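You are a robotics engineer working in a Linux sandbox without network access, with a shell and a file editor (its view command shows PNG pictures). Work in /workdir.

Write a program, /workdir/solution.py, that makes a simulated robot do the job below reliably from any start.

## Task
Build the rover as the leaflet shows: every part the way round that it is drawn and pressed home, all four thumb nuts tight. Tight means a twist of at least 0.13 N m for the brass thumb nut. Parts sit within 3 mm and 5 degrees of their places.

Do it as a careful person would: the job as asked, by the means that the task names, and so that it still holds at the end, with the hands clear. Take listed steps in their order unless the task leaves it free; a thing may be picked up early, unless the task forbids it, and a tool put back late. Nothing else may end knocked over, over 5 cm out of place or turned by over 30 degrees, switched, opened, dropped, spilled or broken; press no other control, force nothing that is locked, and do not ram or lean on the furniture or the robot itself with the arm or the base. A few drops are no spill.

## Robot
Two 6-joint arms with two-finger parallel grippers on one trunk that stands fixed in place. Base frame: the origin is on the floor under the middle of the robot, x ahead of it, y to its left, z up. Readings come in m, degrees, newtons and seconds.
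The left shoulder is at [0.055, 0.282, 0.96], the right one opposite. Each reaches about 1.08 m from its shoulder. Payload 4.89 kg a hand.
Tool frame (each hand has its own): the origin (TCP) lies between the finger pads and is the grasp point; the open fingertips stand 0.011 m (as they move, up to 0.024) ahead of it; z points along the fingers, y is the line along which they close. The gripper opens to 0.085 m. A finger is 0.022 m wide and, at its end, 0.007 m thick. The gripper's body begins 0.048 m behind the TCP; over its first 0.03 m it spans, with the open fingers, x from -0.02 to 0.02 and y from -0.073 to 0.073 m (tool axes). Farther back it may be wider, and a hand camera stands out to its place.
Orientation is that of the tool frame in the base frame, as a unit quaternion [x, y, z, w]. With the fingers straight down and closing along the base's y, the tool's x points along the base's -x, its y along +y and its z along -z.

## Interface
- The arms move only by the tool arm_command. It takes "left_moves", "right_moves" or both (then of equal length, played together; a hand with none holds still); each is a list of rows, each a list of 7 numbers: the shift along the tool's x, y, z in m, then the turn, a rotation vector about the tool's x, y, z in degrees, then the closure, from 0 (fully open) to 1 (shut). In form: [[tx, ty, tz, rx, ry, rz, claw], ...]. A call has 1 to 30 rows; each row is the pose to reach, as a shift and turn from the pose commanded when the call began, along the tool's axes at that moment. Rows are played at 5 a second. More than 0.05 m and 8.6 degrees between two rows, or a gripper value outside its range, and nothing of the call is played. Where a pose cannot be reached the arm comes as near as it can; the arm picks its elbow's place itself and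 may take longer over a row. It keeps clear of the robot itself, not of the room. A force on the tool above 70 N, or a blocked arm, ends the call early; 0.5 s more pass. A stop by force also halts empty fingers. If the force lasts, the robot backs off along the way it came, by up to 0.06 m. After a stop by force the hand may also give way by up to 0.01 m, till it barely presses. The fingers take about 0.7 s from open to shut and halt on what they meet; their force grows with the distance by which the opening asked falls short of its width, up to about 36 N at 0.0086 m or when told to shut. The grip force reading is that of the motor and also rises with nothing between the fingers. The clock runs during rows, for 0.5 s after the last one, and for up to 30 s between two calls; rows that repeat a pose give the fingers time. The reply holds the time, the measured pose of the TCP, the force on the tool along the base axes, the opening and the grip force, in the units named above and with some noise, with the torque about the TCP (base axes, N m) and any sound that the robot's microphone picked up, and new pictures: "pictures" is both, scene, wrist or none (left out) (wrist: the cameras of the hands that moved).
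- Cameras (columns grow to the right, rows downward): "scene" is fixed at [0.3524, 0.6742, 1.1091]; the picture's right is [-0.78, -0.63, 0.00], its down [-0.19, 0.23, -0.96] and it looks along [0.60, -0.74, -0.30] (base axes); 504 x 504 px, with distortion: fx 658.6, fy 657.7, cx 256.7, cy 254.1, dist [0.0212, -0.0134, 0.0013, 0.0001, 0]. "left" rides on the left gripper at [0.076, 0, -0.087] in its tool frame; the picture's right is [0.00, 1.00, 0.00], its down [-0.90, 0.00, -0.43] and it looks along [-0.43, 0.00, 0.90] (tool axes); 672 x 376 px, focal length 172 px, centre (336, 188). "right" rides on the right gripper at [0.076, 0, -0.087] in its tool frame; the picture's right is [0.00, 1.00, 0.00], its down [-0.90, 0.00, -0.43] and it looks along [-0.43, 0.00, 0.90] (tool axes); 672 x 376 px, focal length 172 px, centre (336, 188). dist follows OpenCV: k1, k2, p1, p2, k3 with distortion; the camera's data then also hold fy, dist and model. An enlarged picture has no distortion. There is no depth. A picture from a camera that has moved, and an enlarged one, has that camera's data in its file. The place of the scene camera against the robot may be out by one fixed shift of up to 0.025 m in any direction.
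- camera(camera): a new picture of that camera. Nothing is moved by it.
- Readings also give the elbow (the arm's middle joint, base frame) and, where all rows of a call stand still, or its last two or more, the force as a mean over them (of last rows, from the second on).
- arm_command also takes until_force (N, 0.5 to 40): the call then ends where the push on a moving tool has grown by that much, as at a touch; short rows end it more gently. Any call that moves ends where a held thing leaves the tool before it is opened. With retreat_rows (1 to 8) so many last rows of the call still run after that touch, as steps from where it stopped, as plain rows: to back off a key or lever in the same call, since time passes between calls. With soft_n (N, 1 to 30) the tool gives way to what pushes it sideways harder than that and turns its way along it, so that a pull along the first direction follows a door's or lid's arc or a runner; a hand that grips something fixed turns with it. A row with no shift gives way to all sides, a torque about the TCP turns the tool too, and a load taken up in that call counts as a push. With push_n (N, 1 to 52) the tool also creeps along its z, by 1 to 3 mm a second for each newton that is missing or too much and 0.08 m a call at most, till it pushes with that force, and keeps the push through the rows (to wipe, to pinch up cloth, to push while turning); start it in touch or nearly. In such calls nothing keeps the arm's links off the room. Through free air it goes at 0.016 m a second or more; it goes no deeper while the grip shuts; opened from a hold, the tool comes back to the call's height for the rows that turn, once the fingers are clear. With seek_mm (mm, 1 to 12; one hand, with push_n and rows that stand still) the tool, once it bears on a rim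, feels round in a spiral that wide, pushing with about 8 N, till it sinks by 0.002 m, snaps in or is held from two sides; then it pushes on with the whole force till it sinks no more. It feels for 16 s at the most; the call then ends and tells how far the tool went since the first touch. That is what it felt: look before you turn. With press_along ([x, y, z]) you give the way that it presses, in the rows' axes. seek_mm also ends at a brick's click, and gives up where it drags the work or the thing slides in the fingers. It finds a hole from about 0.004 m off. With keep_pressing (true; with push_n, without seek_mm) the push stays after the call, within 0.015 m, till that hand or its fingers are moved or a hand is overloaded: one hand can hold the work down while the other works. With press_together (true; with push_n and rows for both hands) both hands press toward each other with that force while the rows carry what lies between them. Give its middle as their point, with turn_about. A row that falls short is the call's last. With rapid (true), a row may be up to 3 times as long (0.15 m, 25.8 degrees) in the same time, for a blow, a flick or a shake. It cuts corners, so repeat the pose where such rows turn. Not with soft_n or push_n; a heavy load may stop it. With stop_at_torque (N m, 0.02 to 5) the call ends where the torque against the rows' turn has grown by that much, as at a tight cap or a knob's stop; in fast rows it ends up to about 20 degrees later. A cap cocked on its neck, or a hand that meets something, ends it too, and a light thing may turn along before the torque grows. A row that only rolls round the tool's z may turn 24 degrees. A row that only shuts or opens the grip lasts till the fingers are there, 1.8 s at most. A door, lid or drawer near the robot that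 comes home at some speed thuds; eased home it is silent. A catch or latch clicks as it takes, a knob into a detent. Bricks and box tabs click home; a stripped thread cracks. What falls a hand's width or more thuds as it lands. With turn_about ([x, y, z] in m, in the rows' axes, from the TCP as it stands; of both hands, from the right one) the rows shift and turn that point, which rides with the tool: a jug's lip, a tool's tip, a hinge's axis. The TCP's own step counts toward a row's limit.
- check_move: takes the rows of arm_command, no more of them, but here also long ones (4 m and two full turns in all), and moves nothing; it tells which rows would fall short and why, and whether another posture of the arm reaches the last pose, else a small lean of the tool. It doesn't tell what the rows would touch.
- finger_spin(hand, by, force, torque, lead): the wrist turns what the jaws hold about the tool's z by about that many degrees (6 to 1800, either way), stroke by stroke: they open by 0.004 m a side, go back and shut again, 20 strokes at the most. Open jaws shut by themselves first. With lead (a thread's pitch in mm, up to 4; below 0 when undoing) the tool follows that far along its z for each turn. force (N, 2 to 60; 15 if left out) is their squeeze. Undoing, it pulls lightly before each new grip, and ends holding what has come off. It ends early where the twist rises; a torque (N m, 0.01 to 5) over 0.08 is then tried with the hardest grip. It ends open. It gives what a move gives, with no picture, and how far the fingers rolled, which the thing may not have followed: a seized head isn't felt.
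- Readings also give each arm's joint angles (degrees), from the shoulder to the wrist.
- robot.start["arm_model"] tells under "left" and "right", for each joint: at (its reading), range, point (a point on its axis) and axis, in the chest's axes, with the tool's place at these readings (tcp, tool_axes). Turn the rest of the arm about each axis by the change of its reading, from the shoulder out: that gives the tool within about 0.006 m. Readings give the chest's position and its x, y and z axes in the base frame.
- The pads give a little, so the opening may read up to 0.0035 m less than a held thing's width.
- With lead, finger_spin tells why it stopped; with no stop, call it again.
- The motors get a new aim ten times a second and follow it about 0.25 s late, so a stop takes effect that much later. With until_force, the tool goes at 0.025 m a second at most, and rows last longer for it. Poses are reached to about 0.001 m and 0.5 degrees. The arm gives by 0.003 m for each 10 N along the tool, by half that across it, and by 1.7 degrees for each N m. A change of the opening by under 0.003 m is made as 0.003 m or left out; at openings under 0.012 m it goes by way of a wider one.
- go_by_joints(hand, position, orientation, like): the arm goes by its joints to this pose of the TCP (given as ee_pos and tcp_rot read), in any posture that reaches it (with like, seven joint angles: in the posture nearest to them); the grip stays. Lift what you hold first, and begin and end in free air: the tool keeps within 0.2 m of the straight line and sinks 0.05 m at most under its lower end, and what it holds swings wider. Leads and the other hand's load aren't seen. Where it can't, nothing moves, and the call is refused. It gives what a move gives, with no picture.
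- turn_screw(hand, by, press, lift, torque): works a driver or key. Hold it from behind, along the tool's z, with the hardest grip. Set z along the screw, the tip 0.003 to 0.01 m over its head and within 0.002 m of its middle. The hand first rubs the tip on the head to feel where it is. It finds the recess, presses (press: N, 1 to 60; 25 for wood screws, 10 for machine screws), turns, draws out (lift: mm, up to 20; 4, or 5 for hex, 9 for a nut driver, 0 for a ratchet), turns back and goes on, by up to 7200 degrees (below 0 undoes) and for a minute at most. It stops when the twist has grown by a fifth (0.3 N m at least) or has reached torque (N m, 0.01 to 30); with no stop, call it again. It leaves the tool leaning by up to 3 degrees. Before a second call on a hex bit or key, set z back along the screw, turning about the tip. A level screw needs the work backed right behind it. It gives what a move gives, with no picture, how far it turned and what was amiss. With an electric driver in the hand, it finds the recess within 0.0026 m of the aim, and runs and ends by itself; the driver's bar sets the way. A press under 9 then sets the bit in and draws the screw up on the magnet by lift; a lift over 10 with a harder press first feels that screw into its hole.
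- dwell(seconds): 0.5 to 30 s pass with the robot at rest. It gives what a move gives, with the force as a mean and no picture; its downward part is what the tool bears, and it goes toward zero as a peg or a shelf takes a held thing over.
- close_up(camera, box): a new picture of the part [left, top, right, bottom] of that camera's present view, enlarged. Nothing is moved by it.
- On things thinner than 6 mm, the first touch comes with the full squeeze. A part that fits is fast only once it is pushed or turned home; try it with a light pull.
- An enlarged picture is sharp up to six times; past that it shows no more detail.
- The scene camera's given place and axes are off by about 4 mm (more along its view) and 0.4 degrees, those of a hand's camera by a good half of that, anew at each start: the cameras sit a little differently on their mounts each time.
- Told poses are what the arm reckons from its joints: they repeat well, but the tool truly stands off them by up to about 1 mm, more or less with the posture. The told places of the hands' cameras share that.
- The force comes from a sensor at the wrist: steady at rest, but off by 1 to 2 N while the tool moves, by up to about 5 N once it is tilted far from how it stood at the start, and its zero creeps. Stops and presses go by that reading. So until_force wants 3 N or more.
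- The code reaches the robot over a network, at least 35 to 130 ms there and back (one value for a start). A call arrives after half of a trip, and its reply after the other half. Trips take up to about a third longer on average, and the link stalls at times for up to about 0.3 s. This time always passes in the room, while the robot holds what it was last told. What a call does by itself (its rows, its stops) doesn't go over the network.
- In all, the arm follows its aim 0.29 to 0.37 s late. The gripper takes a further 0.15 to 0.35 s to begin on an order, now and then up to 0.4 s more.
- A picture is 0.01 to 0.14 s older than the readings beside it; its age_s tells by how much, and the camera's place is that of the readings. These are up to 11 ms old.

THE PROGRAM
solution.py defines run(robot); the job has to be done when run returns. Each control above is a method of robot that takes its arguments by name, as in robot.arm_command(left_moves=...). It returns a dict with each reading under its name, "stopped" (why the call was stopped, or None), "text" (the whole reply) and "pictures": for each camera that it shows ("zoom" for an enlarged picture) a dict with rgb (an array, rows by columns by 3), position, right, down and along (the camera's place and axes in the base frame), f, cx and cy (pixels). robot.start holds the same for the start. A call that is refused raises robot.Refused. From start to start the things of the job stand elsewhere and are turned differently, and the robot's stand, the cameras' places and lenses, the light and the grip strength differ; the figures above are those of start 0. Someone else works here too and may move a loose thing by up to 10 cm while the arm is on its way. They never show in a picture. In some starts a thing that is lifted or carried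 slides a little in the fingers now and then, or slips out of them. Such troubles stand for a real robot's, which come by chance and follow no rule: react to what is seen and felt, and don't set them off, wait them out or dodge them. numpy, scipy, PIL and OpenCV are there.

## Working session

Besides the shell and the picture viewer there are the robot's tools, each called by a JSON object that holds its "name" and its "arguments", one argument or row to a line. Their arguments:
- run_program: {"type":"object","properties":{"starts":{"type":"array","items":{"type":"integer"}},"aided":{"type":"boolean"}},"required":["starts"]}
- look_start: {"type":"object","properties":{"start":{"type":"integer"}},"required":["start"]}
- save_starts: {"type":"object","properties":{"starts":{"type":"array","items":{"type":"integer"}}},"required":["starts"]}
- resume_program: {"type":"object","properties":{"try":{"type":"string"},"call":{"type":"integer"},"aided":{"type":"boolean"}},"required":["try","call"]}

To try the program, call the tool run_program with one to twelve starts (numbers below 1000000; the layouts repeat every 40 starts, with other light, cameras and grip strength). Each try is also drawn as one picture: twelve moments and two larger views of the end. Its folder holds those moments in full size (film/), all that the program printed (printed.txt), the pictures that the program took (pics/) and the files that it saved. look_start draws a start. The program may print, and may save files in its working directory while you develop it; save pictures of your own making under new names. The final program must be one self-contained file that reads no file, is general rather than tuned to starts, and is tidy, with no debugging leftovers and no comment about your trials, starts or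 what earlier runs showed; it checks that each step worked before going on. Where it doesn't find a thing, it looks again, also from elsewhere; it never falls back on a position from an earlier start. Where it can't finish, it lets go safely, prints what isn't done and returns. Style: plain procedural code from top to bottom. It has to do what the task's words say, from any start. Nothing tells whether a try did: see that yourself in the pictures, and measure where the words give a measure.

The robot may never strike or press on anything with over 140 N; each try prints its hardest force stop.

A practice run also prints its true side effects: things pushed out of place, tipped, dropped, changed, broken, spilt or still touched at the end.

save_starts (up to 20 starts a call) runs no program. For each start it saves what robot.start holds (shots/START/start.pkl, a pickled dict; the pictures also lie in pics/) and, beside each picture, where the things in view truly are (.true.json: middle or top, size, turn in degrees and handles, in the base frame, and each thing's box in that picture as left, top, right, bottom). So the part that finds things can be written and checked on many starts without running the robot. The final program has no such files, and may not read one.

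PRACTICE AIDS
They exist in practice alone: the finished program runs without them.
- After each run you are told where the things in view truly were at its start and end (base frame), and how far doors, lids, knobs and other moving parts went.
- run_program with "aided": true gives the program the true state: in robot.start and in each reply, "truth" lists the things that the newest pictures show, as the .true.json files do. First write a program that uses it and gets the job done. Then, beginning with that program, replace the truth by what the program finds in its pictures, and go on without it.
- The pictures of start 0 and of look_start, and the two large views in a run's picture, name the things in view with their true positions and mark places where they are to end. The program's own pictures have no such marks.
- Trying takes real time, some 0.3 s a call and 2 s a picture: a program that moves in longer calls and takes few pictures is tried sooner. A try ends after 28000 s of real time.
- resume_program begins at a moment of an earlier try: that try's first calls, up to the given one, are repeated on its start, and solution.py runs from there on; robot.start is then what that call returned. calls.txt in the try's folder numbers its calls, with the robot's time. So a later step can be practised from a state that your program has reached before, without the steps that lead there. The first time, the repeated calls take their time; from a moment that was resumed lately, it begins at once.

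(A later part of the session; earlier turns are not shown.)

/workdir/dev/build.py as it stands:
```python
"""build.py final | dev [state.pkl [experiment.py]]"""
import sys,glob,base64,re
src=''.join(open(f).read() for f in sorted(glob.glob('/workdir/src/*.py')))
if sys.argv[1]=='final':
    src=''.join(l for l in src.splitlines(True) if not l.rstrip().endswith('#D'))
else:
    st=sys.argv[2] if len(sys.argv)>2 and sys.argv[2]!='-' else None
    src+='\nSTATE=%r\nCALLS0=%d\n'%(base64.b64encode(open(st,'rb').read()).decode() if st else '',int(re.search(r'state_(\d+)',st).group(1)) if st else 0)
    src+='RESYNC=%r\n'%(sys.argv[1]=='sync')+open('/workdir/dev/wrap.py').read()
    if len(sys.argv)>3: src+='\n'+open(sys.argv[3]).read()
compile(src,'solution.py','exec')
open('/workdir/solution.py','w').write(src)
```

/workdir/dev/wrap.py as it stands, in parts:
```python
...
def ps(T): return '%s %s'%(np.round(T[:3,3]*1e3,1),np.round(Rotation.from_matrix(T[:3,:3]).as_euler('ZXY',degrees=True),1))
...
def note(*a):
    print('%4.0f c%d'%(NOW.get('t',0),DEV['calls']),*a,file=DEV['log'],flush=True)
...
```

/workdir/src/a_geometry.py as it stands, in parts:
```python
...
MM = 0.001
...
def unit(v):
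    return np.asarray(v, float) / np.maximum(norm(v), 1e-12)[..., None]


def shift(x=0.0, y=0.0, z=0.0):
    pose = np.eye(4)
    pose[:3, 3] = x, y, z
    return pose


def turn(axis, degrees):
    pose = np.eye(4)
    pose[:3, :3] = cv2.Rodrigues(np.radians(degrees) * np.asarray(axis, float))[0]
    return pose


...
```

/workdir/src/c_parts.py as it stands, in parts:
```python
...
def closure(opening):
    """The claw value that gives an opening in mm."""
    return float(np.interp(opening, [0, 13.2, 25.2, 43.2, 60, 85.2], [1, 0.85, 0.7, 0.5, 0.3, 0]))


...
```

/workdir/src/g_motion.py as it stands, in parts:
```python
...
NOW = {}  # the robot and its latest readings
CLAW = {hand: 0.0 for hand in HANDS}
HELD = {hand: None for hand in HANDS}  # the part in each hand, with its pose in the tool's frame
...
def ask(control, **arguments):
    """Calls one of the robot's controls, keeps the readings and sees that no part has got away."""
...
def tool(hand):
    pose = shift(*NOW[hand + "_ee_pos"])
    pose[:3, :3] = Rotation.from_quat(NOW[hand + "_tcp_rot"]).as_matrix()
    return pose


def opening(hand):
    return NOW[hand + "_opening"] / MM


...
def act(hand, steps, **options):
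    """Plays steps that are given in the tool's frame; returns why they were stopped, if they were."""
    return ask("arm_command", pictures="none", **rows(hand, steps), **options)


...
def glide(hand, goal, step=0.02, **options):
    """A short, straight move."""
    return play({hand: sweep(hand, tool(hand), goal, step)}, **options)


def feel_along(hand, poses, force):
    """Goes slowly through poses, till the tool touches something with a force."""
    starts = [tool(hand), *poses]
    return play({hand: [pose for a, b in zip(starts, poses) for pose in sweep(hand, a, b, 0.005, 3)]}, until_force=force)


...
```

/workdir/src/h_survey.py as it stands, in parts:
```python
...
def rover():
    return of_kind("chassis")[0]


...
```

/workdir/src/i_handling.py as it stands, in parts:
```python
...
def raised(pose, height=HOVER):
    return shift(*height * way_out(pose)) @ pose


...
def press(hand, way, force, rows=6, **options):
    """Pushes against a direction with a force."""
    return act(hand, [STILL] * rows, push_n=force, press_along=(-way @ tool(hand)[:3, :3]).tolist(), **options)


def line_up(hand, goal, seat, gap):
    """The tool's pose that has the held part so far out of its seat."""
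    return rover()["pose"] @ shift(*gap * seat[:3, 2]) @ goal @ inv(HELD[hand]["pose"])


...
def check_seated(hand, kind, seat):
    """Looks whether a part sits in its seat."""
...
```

```bash
cd /workdir; cat > dev/x1.py <<'E'
def experiment(hand,goal,seat):
    F=lambda: np.array(NOW[hand+'_wrist_force']); T=lambda: np.array(NOW[hand+'_torque']); J=lambda: NOW[hand+'_joint angles'][-1]
    say=lambda s: note(s,ps(tool(hand)),'J',J(),'F',F()-F0,'T',T()-T0,'o',opening(hand))
    ask('dwell',seconds=0.6); F0,T0=F(),T()
    feel_along(hand, [line_up(hand, goal, seat, out * MM) for out in (8, 6, 4)], 5); say('touch')
    press(hand,Z,4,4); say('pressed')
    HELD[hand]=None
    inward=unit((rover()['pose'][:3,3]+rover()['pose'][:3,1]*-0.017-(rover()['pose']@seat)[:3,3])*[1,1,0])
    def roll(by,step=23.5,at=np.zeros(3)):
        n=int(np.ceil(abs(by)/step)); return [shift(*at)@turn(Z,by*(k+1)/n) for k in range(n)]
    def rr(by,step=23.5):
        n=int(np.ceil(abs(by)/step)); return [[0,0,0,0,0,by*(k+1)/n,CLAW[hand]] for k in range(n)]
    def go(r,**k): return ask('arm_command',pictures='none',**{hand+'_moves':r},**k)
    go(rr(165-J()),push_n=4,stop_at_torque=0.1); say('stroke0')
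    for k in range(9):
        CLAW[hand]=closure(28); go([[0]*6+[CLAW[hand]]]+rr(-165-J())); CLAW[hand]=1.0; go([[0]*6+[1.0]]); say('regrip')
        F0,T0=F(),T()
        load=tool(hand)[:3,:3].T@(inward*0.0015-Z*0.008)
        act(hand,[shift(*load/2),shift(*load),shift(*load)]); say('loaded')
        st=go([[0,0,0.0008*r[5]/360,*r[3:]] for r in rr(165-J(),8.5 if 0 else 23.5)] if 0 else rr(165-J()),stop_at_torque=0.08); say('turned')
        if st:
            for i in range(8):
                go(rr(5)*1+[[0,0,0,0,0,5,1.0]]*2); say('step')
                if abs((T()-T0)[2])>0.25: break
        press(hand,Z,2,4); say('eased')
        if st: break
    CLAW[hand]=closure(30); go([[0]*6+[CLAW[hand]]])
    glide(hand,raised(tool(hand),0.045),0.012)
    check_seated(hand,'nut',seat)
E
python dev/build.py sync runs/023_start34/state_393.pkl dev/x1.py
```

```text
(no output)
```

{"name": "resume_program", "arguments": {
  "try": "023_start34",
  "call": 393
}}

```text
start 34: the program ran to its end; ended at 687 s after 31 calls; force stops 0; side effects: none; picture: runs/025_start34/film.png
truly, at the start (base frame, m): rover chassis middle [0.649, 0.04, 0.767], turned -95.0 degrees; orange nine volt battery middle [0.543, 0.36, 0.753], turned -89.0 degrees; white spacer middle [0.758, 0.173, 0.754], turned -2.0 degrees; white spacer middle [0.541, 0.401, 0.759], turned 148.0 degrees; white spacer middle [0.604, 0.367, 0.759], turned -52.0 degrees; white spacer middle [0.49, 0.372, 0.759], turned 84.0 degrees; teal deck middle [0.712, 0.314, 0.764], turned 12.0 degrees; red-ended gear motor middle [0.529, 0.242, 0.756], turned -89.0 degrees; rover wheel middle [0.543, 0.283, 0.773], turned -91.0 degrees; blue-ended gear motor middle [0.592, -0.159, 0.756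], turned -98.0 degrees; rover wheel middle [0.557, -0.208, 0.773], turned -92.0 degrees; red bumper middle [0.633, -0.09, 0.747], turned 15.0 degrees; brass thumb nut middle [0.716, -0.131, 0.751], turned -70.0 degrees; brass thumb nut middle [0.667, -0.216, 0.75], turned -62.0 degrees; brass thumb nut middle [0.718, -0.248, 0.75], turned 65.0 degrees; brass thumb nut middle [0.75, -0.304, 0.75], turned 171.0 degrees
truly, at the end (base frame, m): rover chassis middle [0.603, 0.028, 0.767], turned -174.0 degrees; white spacer middle [0.573, -0.052, 0.771], turned 48.0 degrees; white spacer middle [0.647, -0.045, 0.771], turned 123.0 degrees; white spacer middle [0.562, 0.065, 0.771], turned 78.0 degrees; teal deck middle [0.604, 0.019, 0.792], turned -175.0 degrees; red-ended gear motor middle [0.646, 0.006, 0.768], turned -175.0 degrees; rover wheel middle [0.661, 0.027, 0.769], turned -82.0 degrees; blue-ended gear motor middle [0.564, -0.002, 0.768], turned -174.0 degrees; rover wheel middle [0.546, 0.016, 0.769], turned -84.0 degrees; red bumper middle [0.595, 0.103, 0.767], turned 6.0 degrees; brass thumb nut middle [0.716, -0.131, 0.751], turned -70.0 degrees; brass thumb nut middle [0.647, -0.044, 0.796], turned -167.0 degrees; brass thumb nut middle [0.718, -0.248, 0.75], turned 65.0 degrees; red driver board middle [0.591, -0.358, 0.752], turned -71.0 degrees; range sensor middle [0.51, -0.066, 0.747], turned 35.0 degrees; orange beacon middle [0.71, -0.368, 0.749], turned -73.0 degrees
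```

```bash
cd /workdir; cat runs/025_start34/log.txt | sed 's/> arm_co.*o[0-9.]* /> /' | grep -v "> $" | cut -c1-260
```

```text
 629 c394   > dwell {'seconds': 0.6} 
 630 c395 touch [648.8 -47.2 820. ] [  15.8    0.1 -179.5] J 5.5 F [ 0.4 -0.5  0.2] T [0.07 0.07 0.02] o 19.599999999999998
 632 c396 pressed [648.8 -47.2 820. ] [  15.8    0.1 -179.5] J 5.5 F [ 0.1 -0.4  2.5] T [0.06 0.09 0.  ] o 19.599999999999998
 634 c397 stroke0 [647.8 -46.9 819.7] [-143.9   -0.2  179.7] J 165.2 F [-1.6  1.   2.7] T [0.01 0.02 0.02] o 19.2
 640 c399 regrip [648.7 -47.3 818.2] [-173.7   -0.   179.5] J -165.1 F [0.3 0.8 0. ] T [-0.04  0.05 -0.01] o 20.0
 641 c400 loaded [648.8 -47.1 816.7] [-173.8    0.1  179.9] J -164.9 F [-0.3 -3.5 12.8] T [-0.01 -0.03 -0.01] o 19.2
 646 c401 turned [647.9 -46.7 815.2] [-143.5    0.1  179.9] J 164.9 F [-0.2 -3.6 11.1] T [-0.06  0.    0.02] o 19.2
 648 c402 eased [646.9 -46.5 815.3] [-143.6    0.   179.7] J 165.0 F [-0.6 -0.6  2.7] T [ 0.02  0.   -0.02] o 19.2
 654 c404 regrip [647.4 -46.1 814.5] [-173.6   -0.1  179.9] J -165.0 F [ 0.4 -0.6 -0.1] T [0.03 0.04 0.01] o 19.599999999999998
 655 c405 loaded [647.6 -46.1 814. ] [-173.7    0.1 -179.8] J -164.9 F [-1.9 -3.5 14.9] T [-0.1   0.01 -0.03] o 19.2
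 660 c406 turned [648.  -45.6 812.5] [-143.4    0.2  179.8] J 164.9 F [-2.2 -3.3 12.6] T [-0.05  0.07  0.04] o 19.2
 662 c407 eased [647.1 -44.9 812.2] [-143.6    0.2  179.8] J 165.1 F [ 0.  -1.1  2.3] T [ 0.02  0.02 -0.01] o 19.2
 668 c409 regrip [646.9 -44.3 812.6] [-173.2    0.1  179.6] J -165.2 F [-0.3  1.3  0.9] T [ 0.05 -0.02 -0.02] o 19.599999999999998
 669 c410 loaded [647.  -44.3 812.4] [-173.3    0.2  179.9] J -165.2 F [-2.9 -5.2 17.8] T [-0.04  0.08  0.01] o 19.599999999999998
 670 c411   > stopped in row 2 (right hand): the torque grew by the amount asked; the commanded pose is now the measured one
 670 c411 turned [647.  -44.3 812.3] [-178.4    0.   180. ] J -160.1 F [ 0.3 -1.7  0.1] T [ 0.06 -0.03 -0.05] o 19.599999999999998
 671 c412 step [646.8 -44.3 812.3] [177.3   0.  179.9] J -155.8 F [-0.6 -1.8 -1.3] T [-0.03 -0.01  0.05] o 19.599999999999998
 673 c413 step [646.8 -44.4 812.3] [172.3   0.  179.9] J -150.8 F [-0.1 -1.7 -1. ] T [-0.04  0.03  0.06] o 19.2
 674 c414 step [646.6 -44.4 812.3] [167.6   0.  179.8] J -146.1 F [-0.1 -2.2 -0.6] T [0.02 0.08 0.07] o 19.2
 675 c415 step [647.1 -44.  812.3] [162.5   0.  179.8] J -141.0 F [ 0.2 -0.9 -1.3] T [-0.04  0.    0.06] o 19.2
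 677 c416 step [647.  -44.  812.3] [157.3   0.  179.8] J -135.8 F [-0.1 -1.6 -1.2] T [-0.05  0.03  0.06] o 19.2
 678 c417 step [647.  -44.  812.3] [152.1   0.1 179.8] J -130.7 F [ 0.2 -1.7 -1.3] T [-0.05  0.03  0.06] o 19.2
 680 c418 step [647.  -44.  812.3] [147.5   0.1 179.8] J -126.0 F [-0.1 -1.6 -1.4] T [-0.02 -0.01  0.05] o 19.2
 681 c419 step [646.8 -44.  812.3] [142.6   0.  180. ] J -121.0 F [ 0.  -1.8 -1.4] T [-0.01  0.03  0.07] o 19.2
 682 c420 eased [646.8 -44.  812.3] [142.6   0.  180. ] J -121.0 F [-0.3 -2.   1.1] T [-0.02  0.02  0.07] o 19.2
 685 c423 rover [603.9  27.7 739.8] [5.6 0.3 0. ] 0.30
 685 c424 seated [-0.1 -0.   2.3] [-0.   0.2  0.2] 0.58 []
 685 c424 END cpu 3 real 155
```

```bash
cd /workdir; wc -l src/*.py dev/*.py; ls runs | tail -20
```

```text
   112 src/a_geometry.py
   101 src/b_solids.py
   158 src/c_parts.py
   191 src/d_vision.py
   274 src/e_finding.py
   252 src/f_planning.py
   202 src/g_motion.py
   160 src/h_survey.py
   314 src/i_handling.py
   116 src/j_job.py
    12 dev/build.py
    36 dev/c1.py
    54 dev/core.py
    28 dev/data.py
    15 dev/det.py
    23 dev/e1.py
     4 dev/ed.py
    33 dev/exp0.py
    27 dev/f1.py
     8 dev/f2.py
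   106 dev/fit0.py
    28 dev/kin0.py
    20 dev/kv.py
    52 dev/lib0.py
    21 dev/m1.py
    54 dev/m2.py
    15 dev/m3.py
    18 dev/m4.py
    25 dev/m5.py
    26 dev/m6.py
     6 dev/m7.py
    14 dev/m8.py
    19 dev/m9.py
    11 dev/mont.py
    47 dev/mot1.py
    32 dev/p1.py
    28 dev/pf2.py
    10 dev/t1.py
    15 dev/t2.py
    23 dev/t3.py
    24 dev/t4.py
    22 dev/t5.py
     3 dev/t6.py
    12 dev/t7.py
     8 dev/t8.py
     8 dev/tb.py
     5 dev/v1.py
    19 dev/v2.py
     6 dev/v3.py
    50 dev/wrap.py
    29 dev/x1.py
  2876 total
010_start34
011_start34
012_start34
013_start34
014_start34
015_start34
016_start34
017_start34
018_start34
019_start34
020_start34
021_start1
021_start34
022_start2
022_start34
022_start4
022_start6
023_start34
024_start34
025_start34
```

```bash
cd /workdir; cat src/a_geometry.py src/b_solids.py src/c_parts.py
```

```text
import functools
import itertools
import re

import cv2
import numpy as np
from scipy import ndimage
from scipy.spatial import ConvexHull
from scipy.spatial.transform import Rotation

# ---------------------------------------------------------------- frames

MM = 0.001
X, Y, Z = np.eye(3)
inv = np.linalg.inv


def dot(a, b):
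    return (np.asarray(a, float) * b).sum(-1)


def norm(v):
    return np.sqrt(dot(v, v))


def unit(v):
    return np.asarray(v, float) / np.maximum(norm(v), 1e-12)[..., None]


def shift(x=0.0, y=0.0, z=0.0):
    pose = np.eye(4)
    pose[:3, 3] = x, y, z
    return pose


def turn(axis, degrees):
    pose = np.eye(4)
    pose[:3, :3] = cv2.Rodrigues(np.radians(degrees) * np.asarray(axis, float))[0]
    return pose


def placed(pose, point):
    """The same orientation, at another point."""
    pose = pose.copy()
    pose[:3, 3] = point
    return pose


def apply(pose, points):
    """Points carried by a pose, or by each of several poses."""
    spun = np.asarray(points, float) @ pose[..., :3, :3].swapaxes(-1, -2)
    return spun + (pose[..., None, :3, 3] if np.ndim(points) > 1 else pose[..., :3, 3])


def rotvec(pose):
    return np.degrees(Rotation.from_matrix(pose[:3, :3]).as_rotvec())


def swing(a, b):
    """The smallest turn that takes direction a to direction b."""
    axis = np.cross(a, b)
    return turn(unit(axis) if norm(axis) > 1e-9 else X, angle(a, b))


def heading(v):
    return np.degrees(np.arctan2(v[1], v[0]))


def angle(a, b):
    return np.degrees(np.arctan2(norm(np.cross(a, b)), dot(a, b)))


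def wrap(degrees):
    return (degrees + 180.0) % 360.0 - 180.0


DOWN = turn(Y, 180)


def tool_down(yaw, lean=0.0, toward=0.0):
    """Fingers down, rolled by yaw, then leant so that they point a little toward a heading."""
    axis = np.array([np.sin(np.radians(toward)), -np.cos(np.radians(toward)), 0.0])
    return turn(axis, lean) @ turn(Z, yaw) @ DOWN


# ---------------------------------------------------------------- arm kinematics

HANDS = ("left", "right")
SIDE = {"left": 1.0, "right": -1.0}
OTHER = {"left": "right", "right": "left"}


def posture(hand, poses):
    """The elbow-up arm for tool poses: stretch (m), wrist angles (degrees) and the middles of the wrist's joints."""
    side = SIDE[hand]
    base = np.array([0.06, 0.42 * side, 0.96])
    y, z = poses[..., :3, 1], poses[..., :3, 2]
    wrist = poses[..., :3, 3] - 0.242 * z
    to_wrist = wrist - base
    swivel = np.arctan2(to_wrist[..., 1], to_wrist[..., 0]) + side * np.arcsin(np.minimum(1, 0.134 / norm(to_wrist[..., :2])))
    ahead = np.stack([np.cos(swivel), np.sin(swivel), 0 * swivel], -1)
    across = np.cross(Z, ahead)
    link = unit(np.cross(z, across))
    knuckle = wrist - 0.1 * link
    forearm = knuckle + side * 0.127 * across
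    zero = np.cross(link, z)
    return {
        "stretch": np.hypot(dot(knuckle - base, ahead), knuckle[..., 2] - base[2]),
        "yaw": np.degrees(np.arcsin(np.clip(dot(z, across), -1, 1))),
        "roll": np.degrees(np.arctan2(dot(np.cross(zero, y), z), dot(zero, y))),
        "joints": np.stack([wrist, knuckle, forearm], -2),
    }


# ---------------------------------------------------------------- shapes (sizes in mm)


def hull(colour, corners):
    """A convex solid: its faces, and its edges with the faces on either side."""
    corners = np.asarray(corners, float) * MM
    shell = ConvexHull(corners)
    planes, face = np.unique(np.round(shell.equations, 7), axis=0, return_inverse=True)
    own, opposite = np.nonzero(face[:, None] < face[shell.neighbors])
    sides = planes[np.stack([face[own], face[shell.neighbors[own, opposite]]], 1), :3]
    middle = (corners.min(0) + corners.max(0)) / 2
    return {
        "colour": colour,
        "corners": corners,
        "triangles": shell.simplices,
        "normals": planes[:, :3],
        "offsets": -planes[:, 3],
        "edges": shell.simplices[own[:, None], (opposite[:, None] + [1, 2]) % 3],
        "sides": sides,
        "crisp": (sides[:, 0] * sides[:, 1]).sum(1) < 0.6,
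        "middle": middle,
        "radius": norm(corners - middle).max(),
    }


def block(colour, x, y, z, bevel=0.0):
    """A box; each of x, y, z is a span, or a width about zero."""
    spans = np.array([(-v / 2, v / 2) if np.isscalar(v) else v for v in (x, y, z)], float)
    signs = np.array([[a, b, c] for a in (-1, 1) for b in (-1, 1) for c in (-1, 1)])
    half = abs(spans[:, 1] - spans[:, 0]) / 2
    insets = bevel * (1 - np.eye(3)) if bevel else np.zeros((1, 3))
    return hull(colour, np.vstack([spans.mean(1) + signs * (half - inset) for inset in insets]))


def rod(colour, profile, axis=2, at=(0, 0), facets=20):
    """A round solid about an axis, from (place along the axis, diameter) pairs."""
    around = np.linspace(0, 2 * np.pi, facets, endpoint=False)
    circle = np.stack([np.cos(around), np.sin(around)], 1) / (1 + np.cos(np.pi / facets))
    return hull(colour, np.vstack([np.insert(at + circle * width, axis, place, 1) for place, width in profile]))


def frame(colour, at, inner, wall, z, lead=0.8):
    """Four walls round a rectangular socket, with a lead-in at the top."""
    (x, y), (a, b) = at, np.array(inner) / 2
    section = [(0, z[0]), (0, z[1] - lead), (lead, z[1]), (wall, z[1]), (wall, z[0])]
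    sides = [[(1, 1), (1, -1)], [(-1, 1), (-1, -1)], [(1, 1), (-1, 1)], [(1, -1), (-1, -1)]]
    return [hull(colour, [[x + u * (a + d), y + v * (b + d), h] for d, h in section for u, v in ends]) for ends in sides]


def plate(colour, width, length, z, radius):
    """A flat plate with rounded corners."""
    arc = np.radians(np.linspace(0, 90, 5))
    quarter = np.stack([np.cos(arc), np.sin(arc)], 1) * radius + [width / 2 - radius, length / 2 - radius]
    return hull(colour, [[a * x, b * y, h] for x, y in quarter for a in (-1, 1) for b in (-1, 1) for h in z])


def cast(solids, origin, rays):
    """Where unit rays first meet the solids: distance, index of the solid (-1 for none) and face normal."""
    depth, which, facing = np.full(len(rays), np.inf), np.full(len(rays), -1), np.zeros((len(rays), 3))
    for index, solid in enumerate(solids):
        to_middle = solid["middle"] - origin
        near = np.flatnonzero(to_middle @ to_middle - (rays @ to_middle) ** 2 < solid["radius"] ** 2)
        if not len(near):
            continue
        slope = rays[near] @ solid["normals"].T + 1e-12
        reach = (solid["offsets"] - solid["normals"] @ origin) / slope
        entries = np.where(slope < 0, reach, -np.inf)
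        entry = entries.max(1)
        hit = (entry > 0) & (entry < np.where(slope > 0, reach, np.inf).min(1)) & (entry < depth[near])
        depth[near[hit]], which[near[hit]] = entry[hit], index
        facing[near[hit]] = solid["normals"][entries[hit].argmax(1)]
    return depth, which, facing


def moved(solids, pose):
    """The solids, put at a pose."""
    spin = pose[:3, :3].T
    return [
        {
            **solid,
            "corners": apply(pose, solid["corners"]),
            "middle": apply(pose, solid["middle"]),
            "normals": solid["normals"] @ spin,
            "offsets": solid["offsets"] + solid["normals"] @ spin @ pose[:3, 3],
            "sides": solid["sides"] @ spin,
        }
        for solid in solids
    ]


def skin(solids, spacing):
    """Points all over the solids' surfaces."""
    points = [solid["corners"] for solid in solids]
    for a, b, c in np.vstack([solid["corners"][solid["triangles"]] for solid in solids]):
        count = int(1.5 * norm([a - b, b - c, c - a]).max() / spacing) + 1
        u, v = np.array(np.tril_indices(count + 1))[..., None] / count
        points.append(a + u * (b - a) + v * (c - b))
    points = np.vstack(points)
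    return points[np.unique(np.round(points / spacing) @ [1e6, 1e3, 1], return_index=True)[1]]


# ---------------------------------------------------------------- the kit
# Each part is described as it sits in the rover: y forward, z up.

TABLE = 0.74
POSTS = [(-37, -76), (37, -76), (-37, 42), (37, 42)]


def chassis_shape():
    solids = [plate("black", 107.7, 175.7, (14, 17), 10), block("steel", 24, (-49, -43), (17, 17.3))]
    solids += frame("black", (0, -26), (27.2, 49.2), 2.4, (17, 23))
    solids += frame("black", (0, 76), (40.5, 8.5), 2.4, (17, 24))
    for x, colour in ((41, "red"), (-41, "blue")):
        solids += frame("black", (x, -26), (19.5, 66.5), 2.4, (17, 23))
        solids.append(block(colour, (x - 8.5, x + 8.5), (-57, -39), (17, 17.3)))
    for post in POSTS:
        solids.append(rod("black", [(17, 4.8), (44, 4.8)], at=post, facets=10))
        solids.append(rod("steel", [(44, 4.9), (52.3, 4.9), (53, 3.4)], at=post, facets=10))
    return solids


def battery_shape():
    def section(y, inset):
        rim = [(12 - inset, 8.5 - inset), (13 - inset, 7.5 - inset)]
        return [[a * x, y, 8.5 + b * z] for x, z in rim for a in (-1, 1) for b in (-1, 1)]

    return [
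        hull("orange", section(-12.6, 0) + section(23, 0) + section(24, 1)),
        hull("black", section(-12.6, 0) + section(-20, 0) + section(-21, 1)),
        rod("steel", [(-24, 7.8), (-21, 7.8)], 1, (6.2, 8.5), 8),
        rod("steel", [(-24, 5.2), (-21, 5.2)], 1, (-6.2, 8.5), 8),
    ]


def motor_shape(colour, side):
    return [
        block("yellow", 19, (-9, 33), (0, 22.5), 1),
        block("yellow", 19, (-33, -9), (0, 3), 0.5),
        rod("steel", [(-24, 18.6), (-9, 18.6)], 1, (0, 12)),
        rod(colour, [(-33, 16), (-31.5, 18.6), (-24, 18.6)], 1, (0, 12)),
        rod("black", [(side * 9.5, 5.6), (side * 9.55, 5.6)], 0, (20, 11), 12),
    ]


def wheel_shape():
    """About the z axis, the axle pointing down."""
    return [
        rod("black", [(-10, 52.3), (-7.8, 56), (7.8, 56), (10, 52.3)], facets=32),
        rod("yellow", [(-10.1, 42), (10.1, 42)], facets=24),
        rod("yellow", [(-15, 9.2), (-10.1, 9.2)], facets=12),
        rod("steel", [(-26, 3.4), (-25.2, 5), (-15, 5)], facets=12),
    ]


def deck_shape():
    solids = [block("teal", 96, 160, (0, 3))]
    solids += [rod("", [(-0.05, 6), (3.05, 6)], at=(x, y + 8), facets=12) for x, y in POSTS]
    solids += frame("black", (0, -6), (12.6, 40.6), 3, (3, 14)) + frame("black", (0, 70), (14.6, 8.6), 2.2, (3, 11))
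    return solids + [rod("black", [(3, 14.6), (10, 14.6)], at=(0, -64)), rod("", [(9, 8.4), (10.05, 8.4)], at=(0, -64))]


def board_shape():
    return [
        plate("red", 42.2, 58, (0, 1.6), 1.5),
        block("black", 12, 40, (-10, 0)),
        block("steel", 12, (-30, -16), (1.6, 11.6), 0.3),
        block("black", 12.5, (0, 12), (1.6, 2.5)),
        block("black", (18.2, 20.6), (-20, 26), (1.6, 10.2)),
        block("black", (-20.6, -18.2), (-20, 26), (1.6, 10.2)),
    ]


def sensor_shape():
    solids = [block("black", 14, 8, (-7, 0), 0.4), block("black", 20.4, 13, (0, 3.8), 0.3)]
    solids.append(block("blue", 44.8, (-5.3, -3.9), (3.8, 24)))
    for x in (-13, 13):
        solids += [rod("steel", [(-3.9, 16), (8.2, 16)], 1, (x, 14)), rod("black", [(8, 12), (8.25, 12)], 1, (x, 14))]
    return solids


def tray_shape(colour):
    return [block(colour, 213, 273, (0, 5))] + frame(colour, (0, 0), (213, 273), 3.7, (0, 10))


def white_tray_shape():
    pegs = [rod("black", [(5, 4), (15, 4)], at=(x, -11), facets=8) for x in (-80, -30, 20, 70)]
    return tray_shape("white") + pegs + [block("black", (x - 3, x + 3), (34, 126), (5, 17)) for x in (-45, 45)]


def tan_tray_shape():
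    solids = tray_shape("tan") + [rod("black", [(5, 14.6), (12, 14.6)], at=(30, 105))]
    solids += frame("black", (-50, 105), (14.6, 8.6), 2.2, (5, 13)) + frame("black", (-45, 5), (40.8, 8.8), 2.5, (5, 12))
    return solids + frame("black", (68, -50), (12.8, 40.8), 2.8, (5, 16.5))


SHAPES = {
    "chassis": chassis_shape(),
    "bumper": [block("red", 84, 15, (0, 12), 1.3), block("red", 40, 8, (-6, 0), 0.3)],
    "battery": battery_shape(),
    "red motor": motor_shape("red", 1),
    "blue motor": motor_shape("blue", -1),
    "wheel": wheel_shape(),
    "spacer": [rod("white", [(-14, 12.9), (14, 12.9)]), rod("black", [(-14.05, 5.7), (14.05, 5.7)], facets=12)],
    "deck": deck_shape(),
    "nut": [
        rod("brass", [(2.5, 19.8), (11, 19.8)]),
        rod("brass", [(0, 12), (2.5, 12)]),
        rod("", [(-0.05, 5.4), (11.05, 5.4)], facets=12),
    ],
    "board": board_shape(),
    "lamp": [
        rod("black", [(-6.2, 6.4), (-5.5, 7.8), (0, 7.8)], facets=12),
        rod("black", [(0, 17.8), (5, 17.8)]),
        rod("amber", [(5, 17), (16, 16.6), (20.6, 12.1)]),
    ],
    "sensor": sensor_shape(),
    "white tray": white_tray_shape(),
    "tan tray": tan_tray_shape(),
    "leaflet": [hull("white", [[x, y, z] for x, z in ((0, 0), (160, 300), (170, 0)) for y in (-209, 209)])],
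}


# ---------------------------------------------------------------- the gripper


def fingertip(opening):
    """How far the fingertips stand ahead of the TCP at an opening (both in mm)."""
    return np.sqrt(57.5**2 - (opening / 2 - 5.7) ** 2) - 33.6


def closure(opening):
    """The claw value that gives an opening in mm."""
    return float(np.interp(opening, [0, 13.2, 25.2, 43.2, 60, 85.2], [1, 0.85, 0.7, 0.5, 0.3, 0]))


@functools.cache
def gripper_shape(opening):
    """The two pads first, then the links, the body and the camera, in the tool's frame."""
    a, t = opening / 2, fingertip(opening)
    knee = np.array([0.62 * a + 9.7, 0.62 * t - 57])
    links = [
        (7.5, [(a + 7, t - 6), (a + 11.5, t - 7), (a + 13.5, t - 13), (a + 13.5, t - 50), (a + 7, t - 50)]),
        (13.5, [(a + 1.5, t - 42), (a + 8, t - 38), (a + 28, t - 44), (a + 32, t - 51), (a + 26, t - 58), (a + 3, t - 52)]),
        (13.5, [(a + 2, t - 46), (a + 14, t - 46), (19, -78), (8, -78)]),
        (17.8, [knee + [-6.5, 3], knee + [6.5, 3], (7, -84), (20, -84)]),
        (11, [(a + 20, t - 52), (a + 32, t - 50), (0.4 * a + 59, t - 96), (0.4 * a + 52, t - 103), (28, -92), (28, -76)]),
    ]
    pad = [(7.5, t), (10, t - 1), (11, t - 3.5), (11, t - 37.5)]
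    solids = [hull("black", [[b * x, s * y, z] for x, z in pad for b in (-1, 1) for y in (a, a + 7.3)]) for s in (-1, 1)]
    solids += [hull("black", [[b * x, s * y, z] for y, z in side for b in (-1, 1)]) for x, side in links for s in (-1, 1)]
    return solids + [
        hull("black", [[b * 17, s * y, z] for y, z in ((18, -48), (40, -76), (38, -100)) for b in (-1, 1) for s in (-1, 1)]),
        rod("black", [(-96, 66), (-101, 76), (-190, 78)], facets=12),
        block("black", (-54, -30), 33, (-119, -81)),
        hull("black", [[x, y, z] for x, z in ((36, -115), (36, -127), (75, -100), (75, -111)) for y in (-7, 7)]),
        hull("black", [[x, y, z] for x, z in ((65, -92), (86, -81), (99, -104), (77, -116)) for y in (-16, 16)]),
    ]
```

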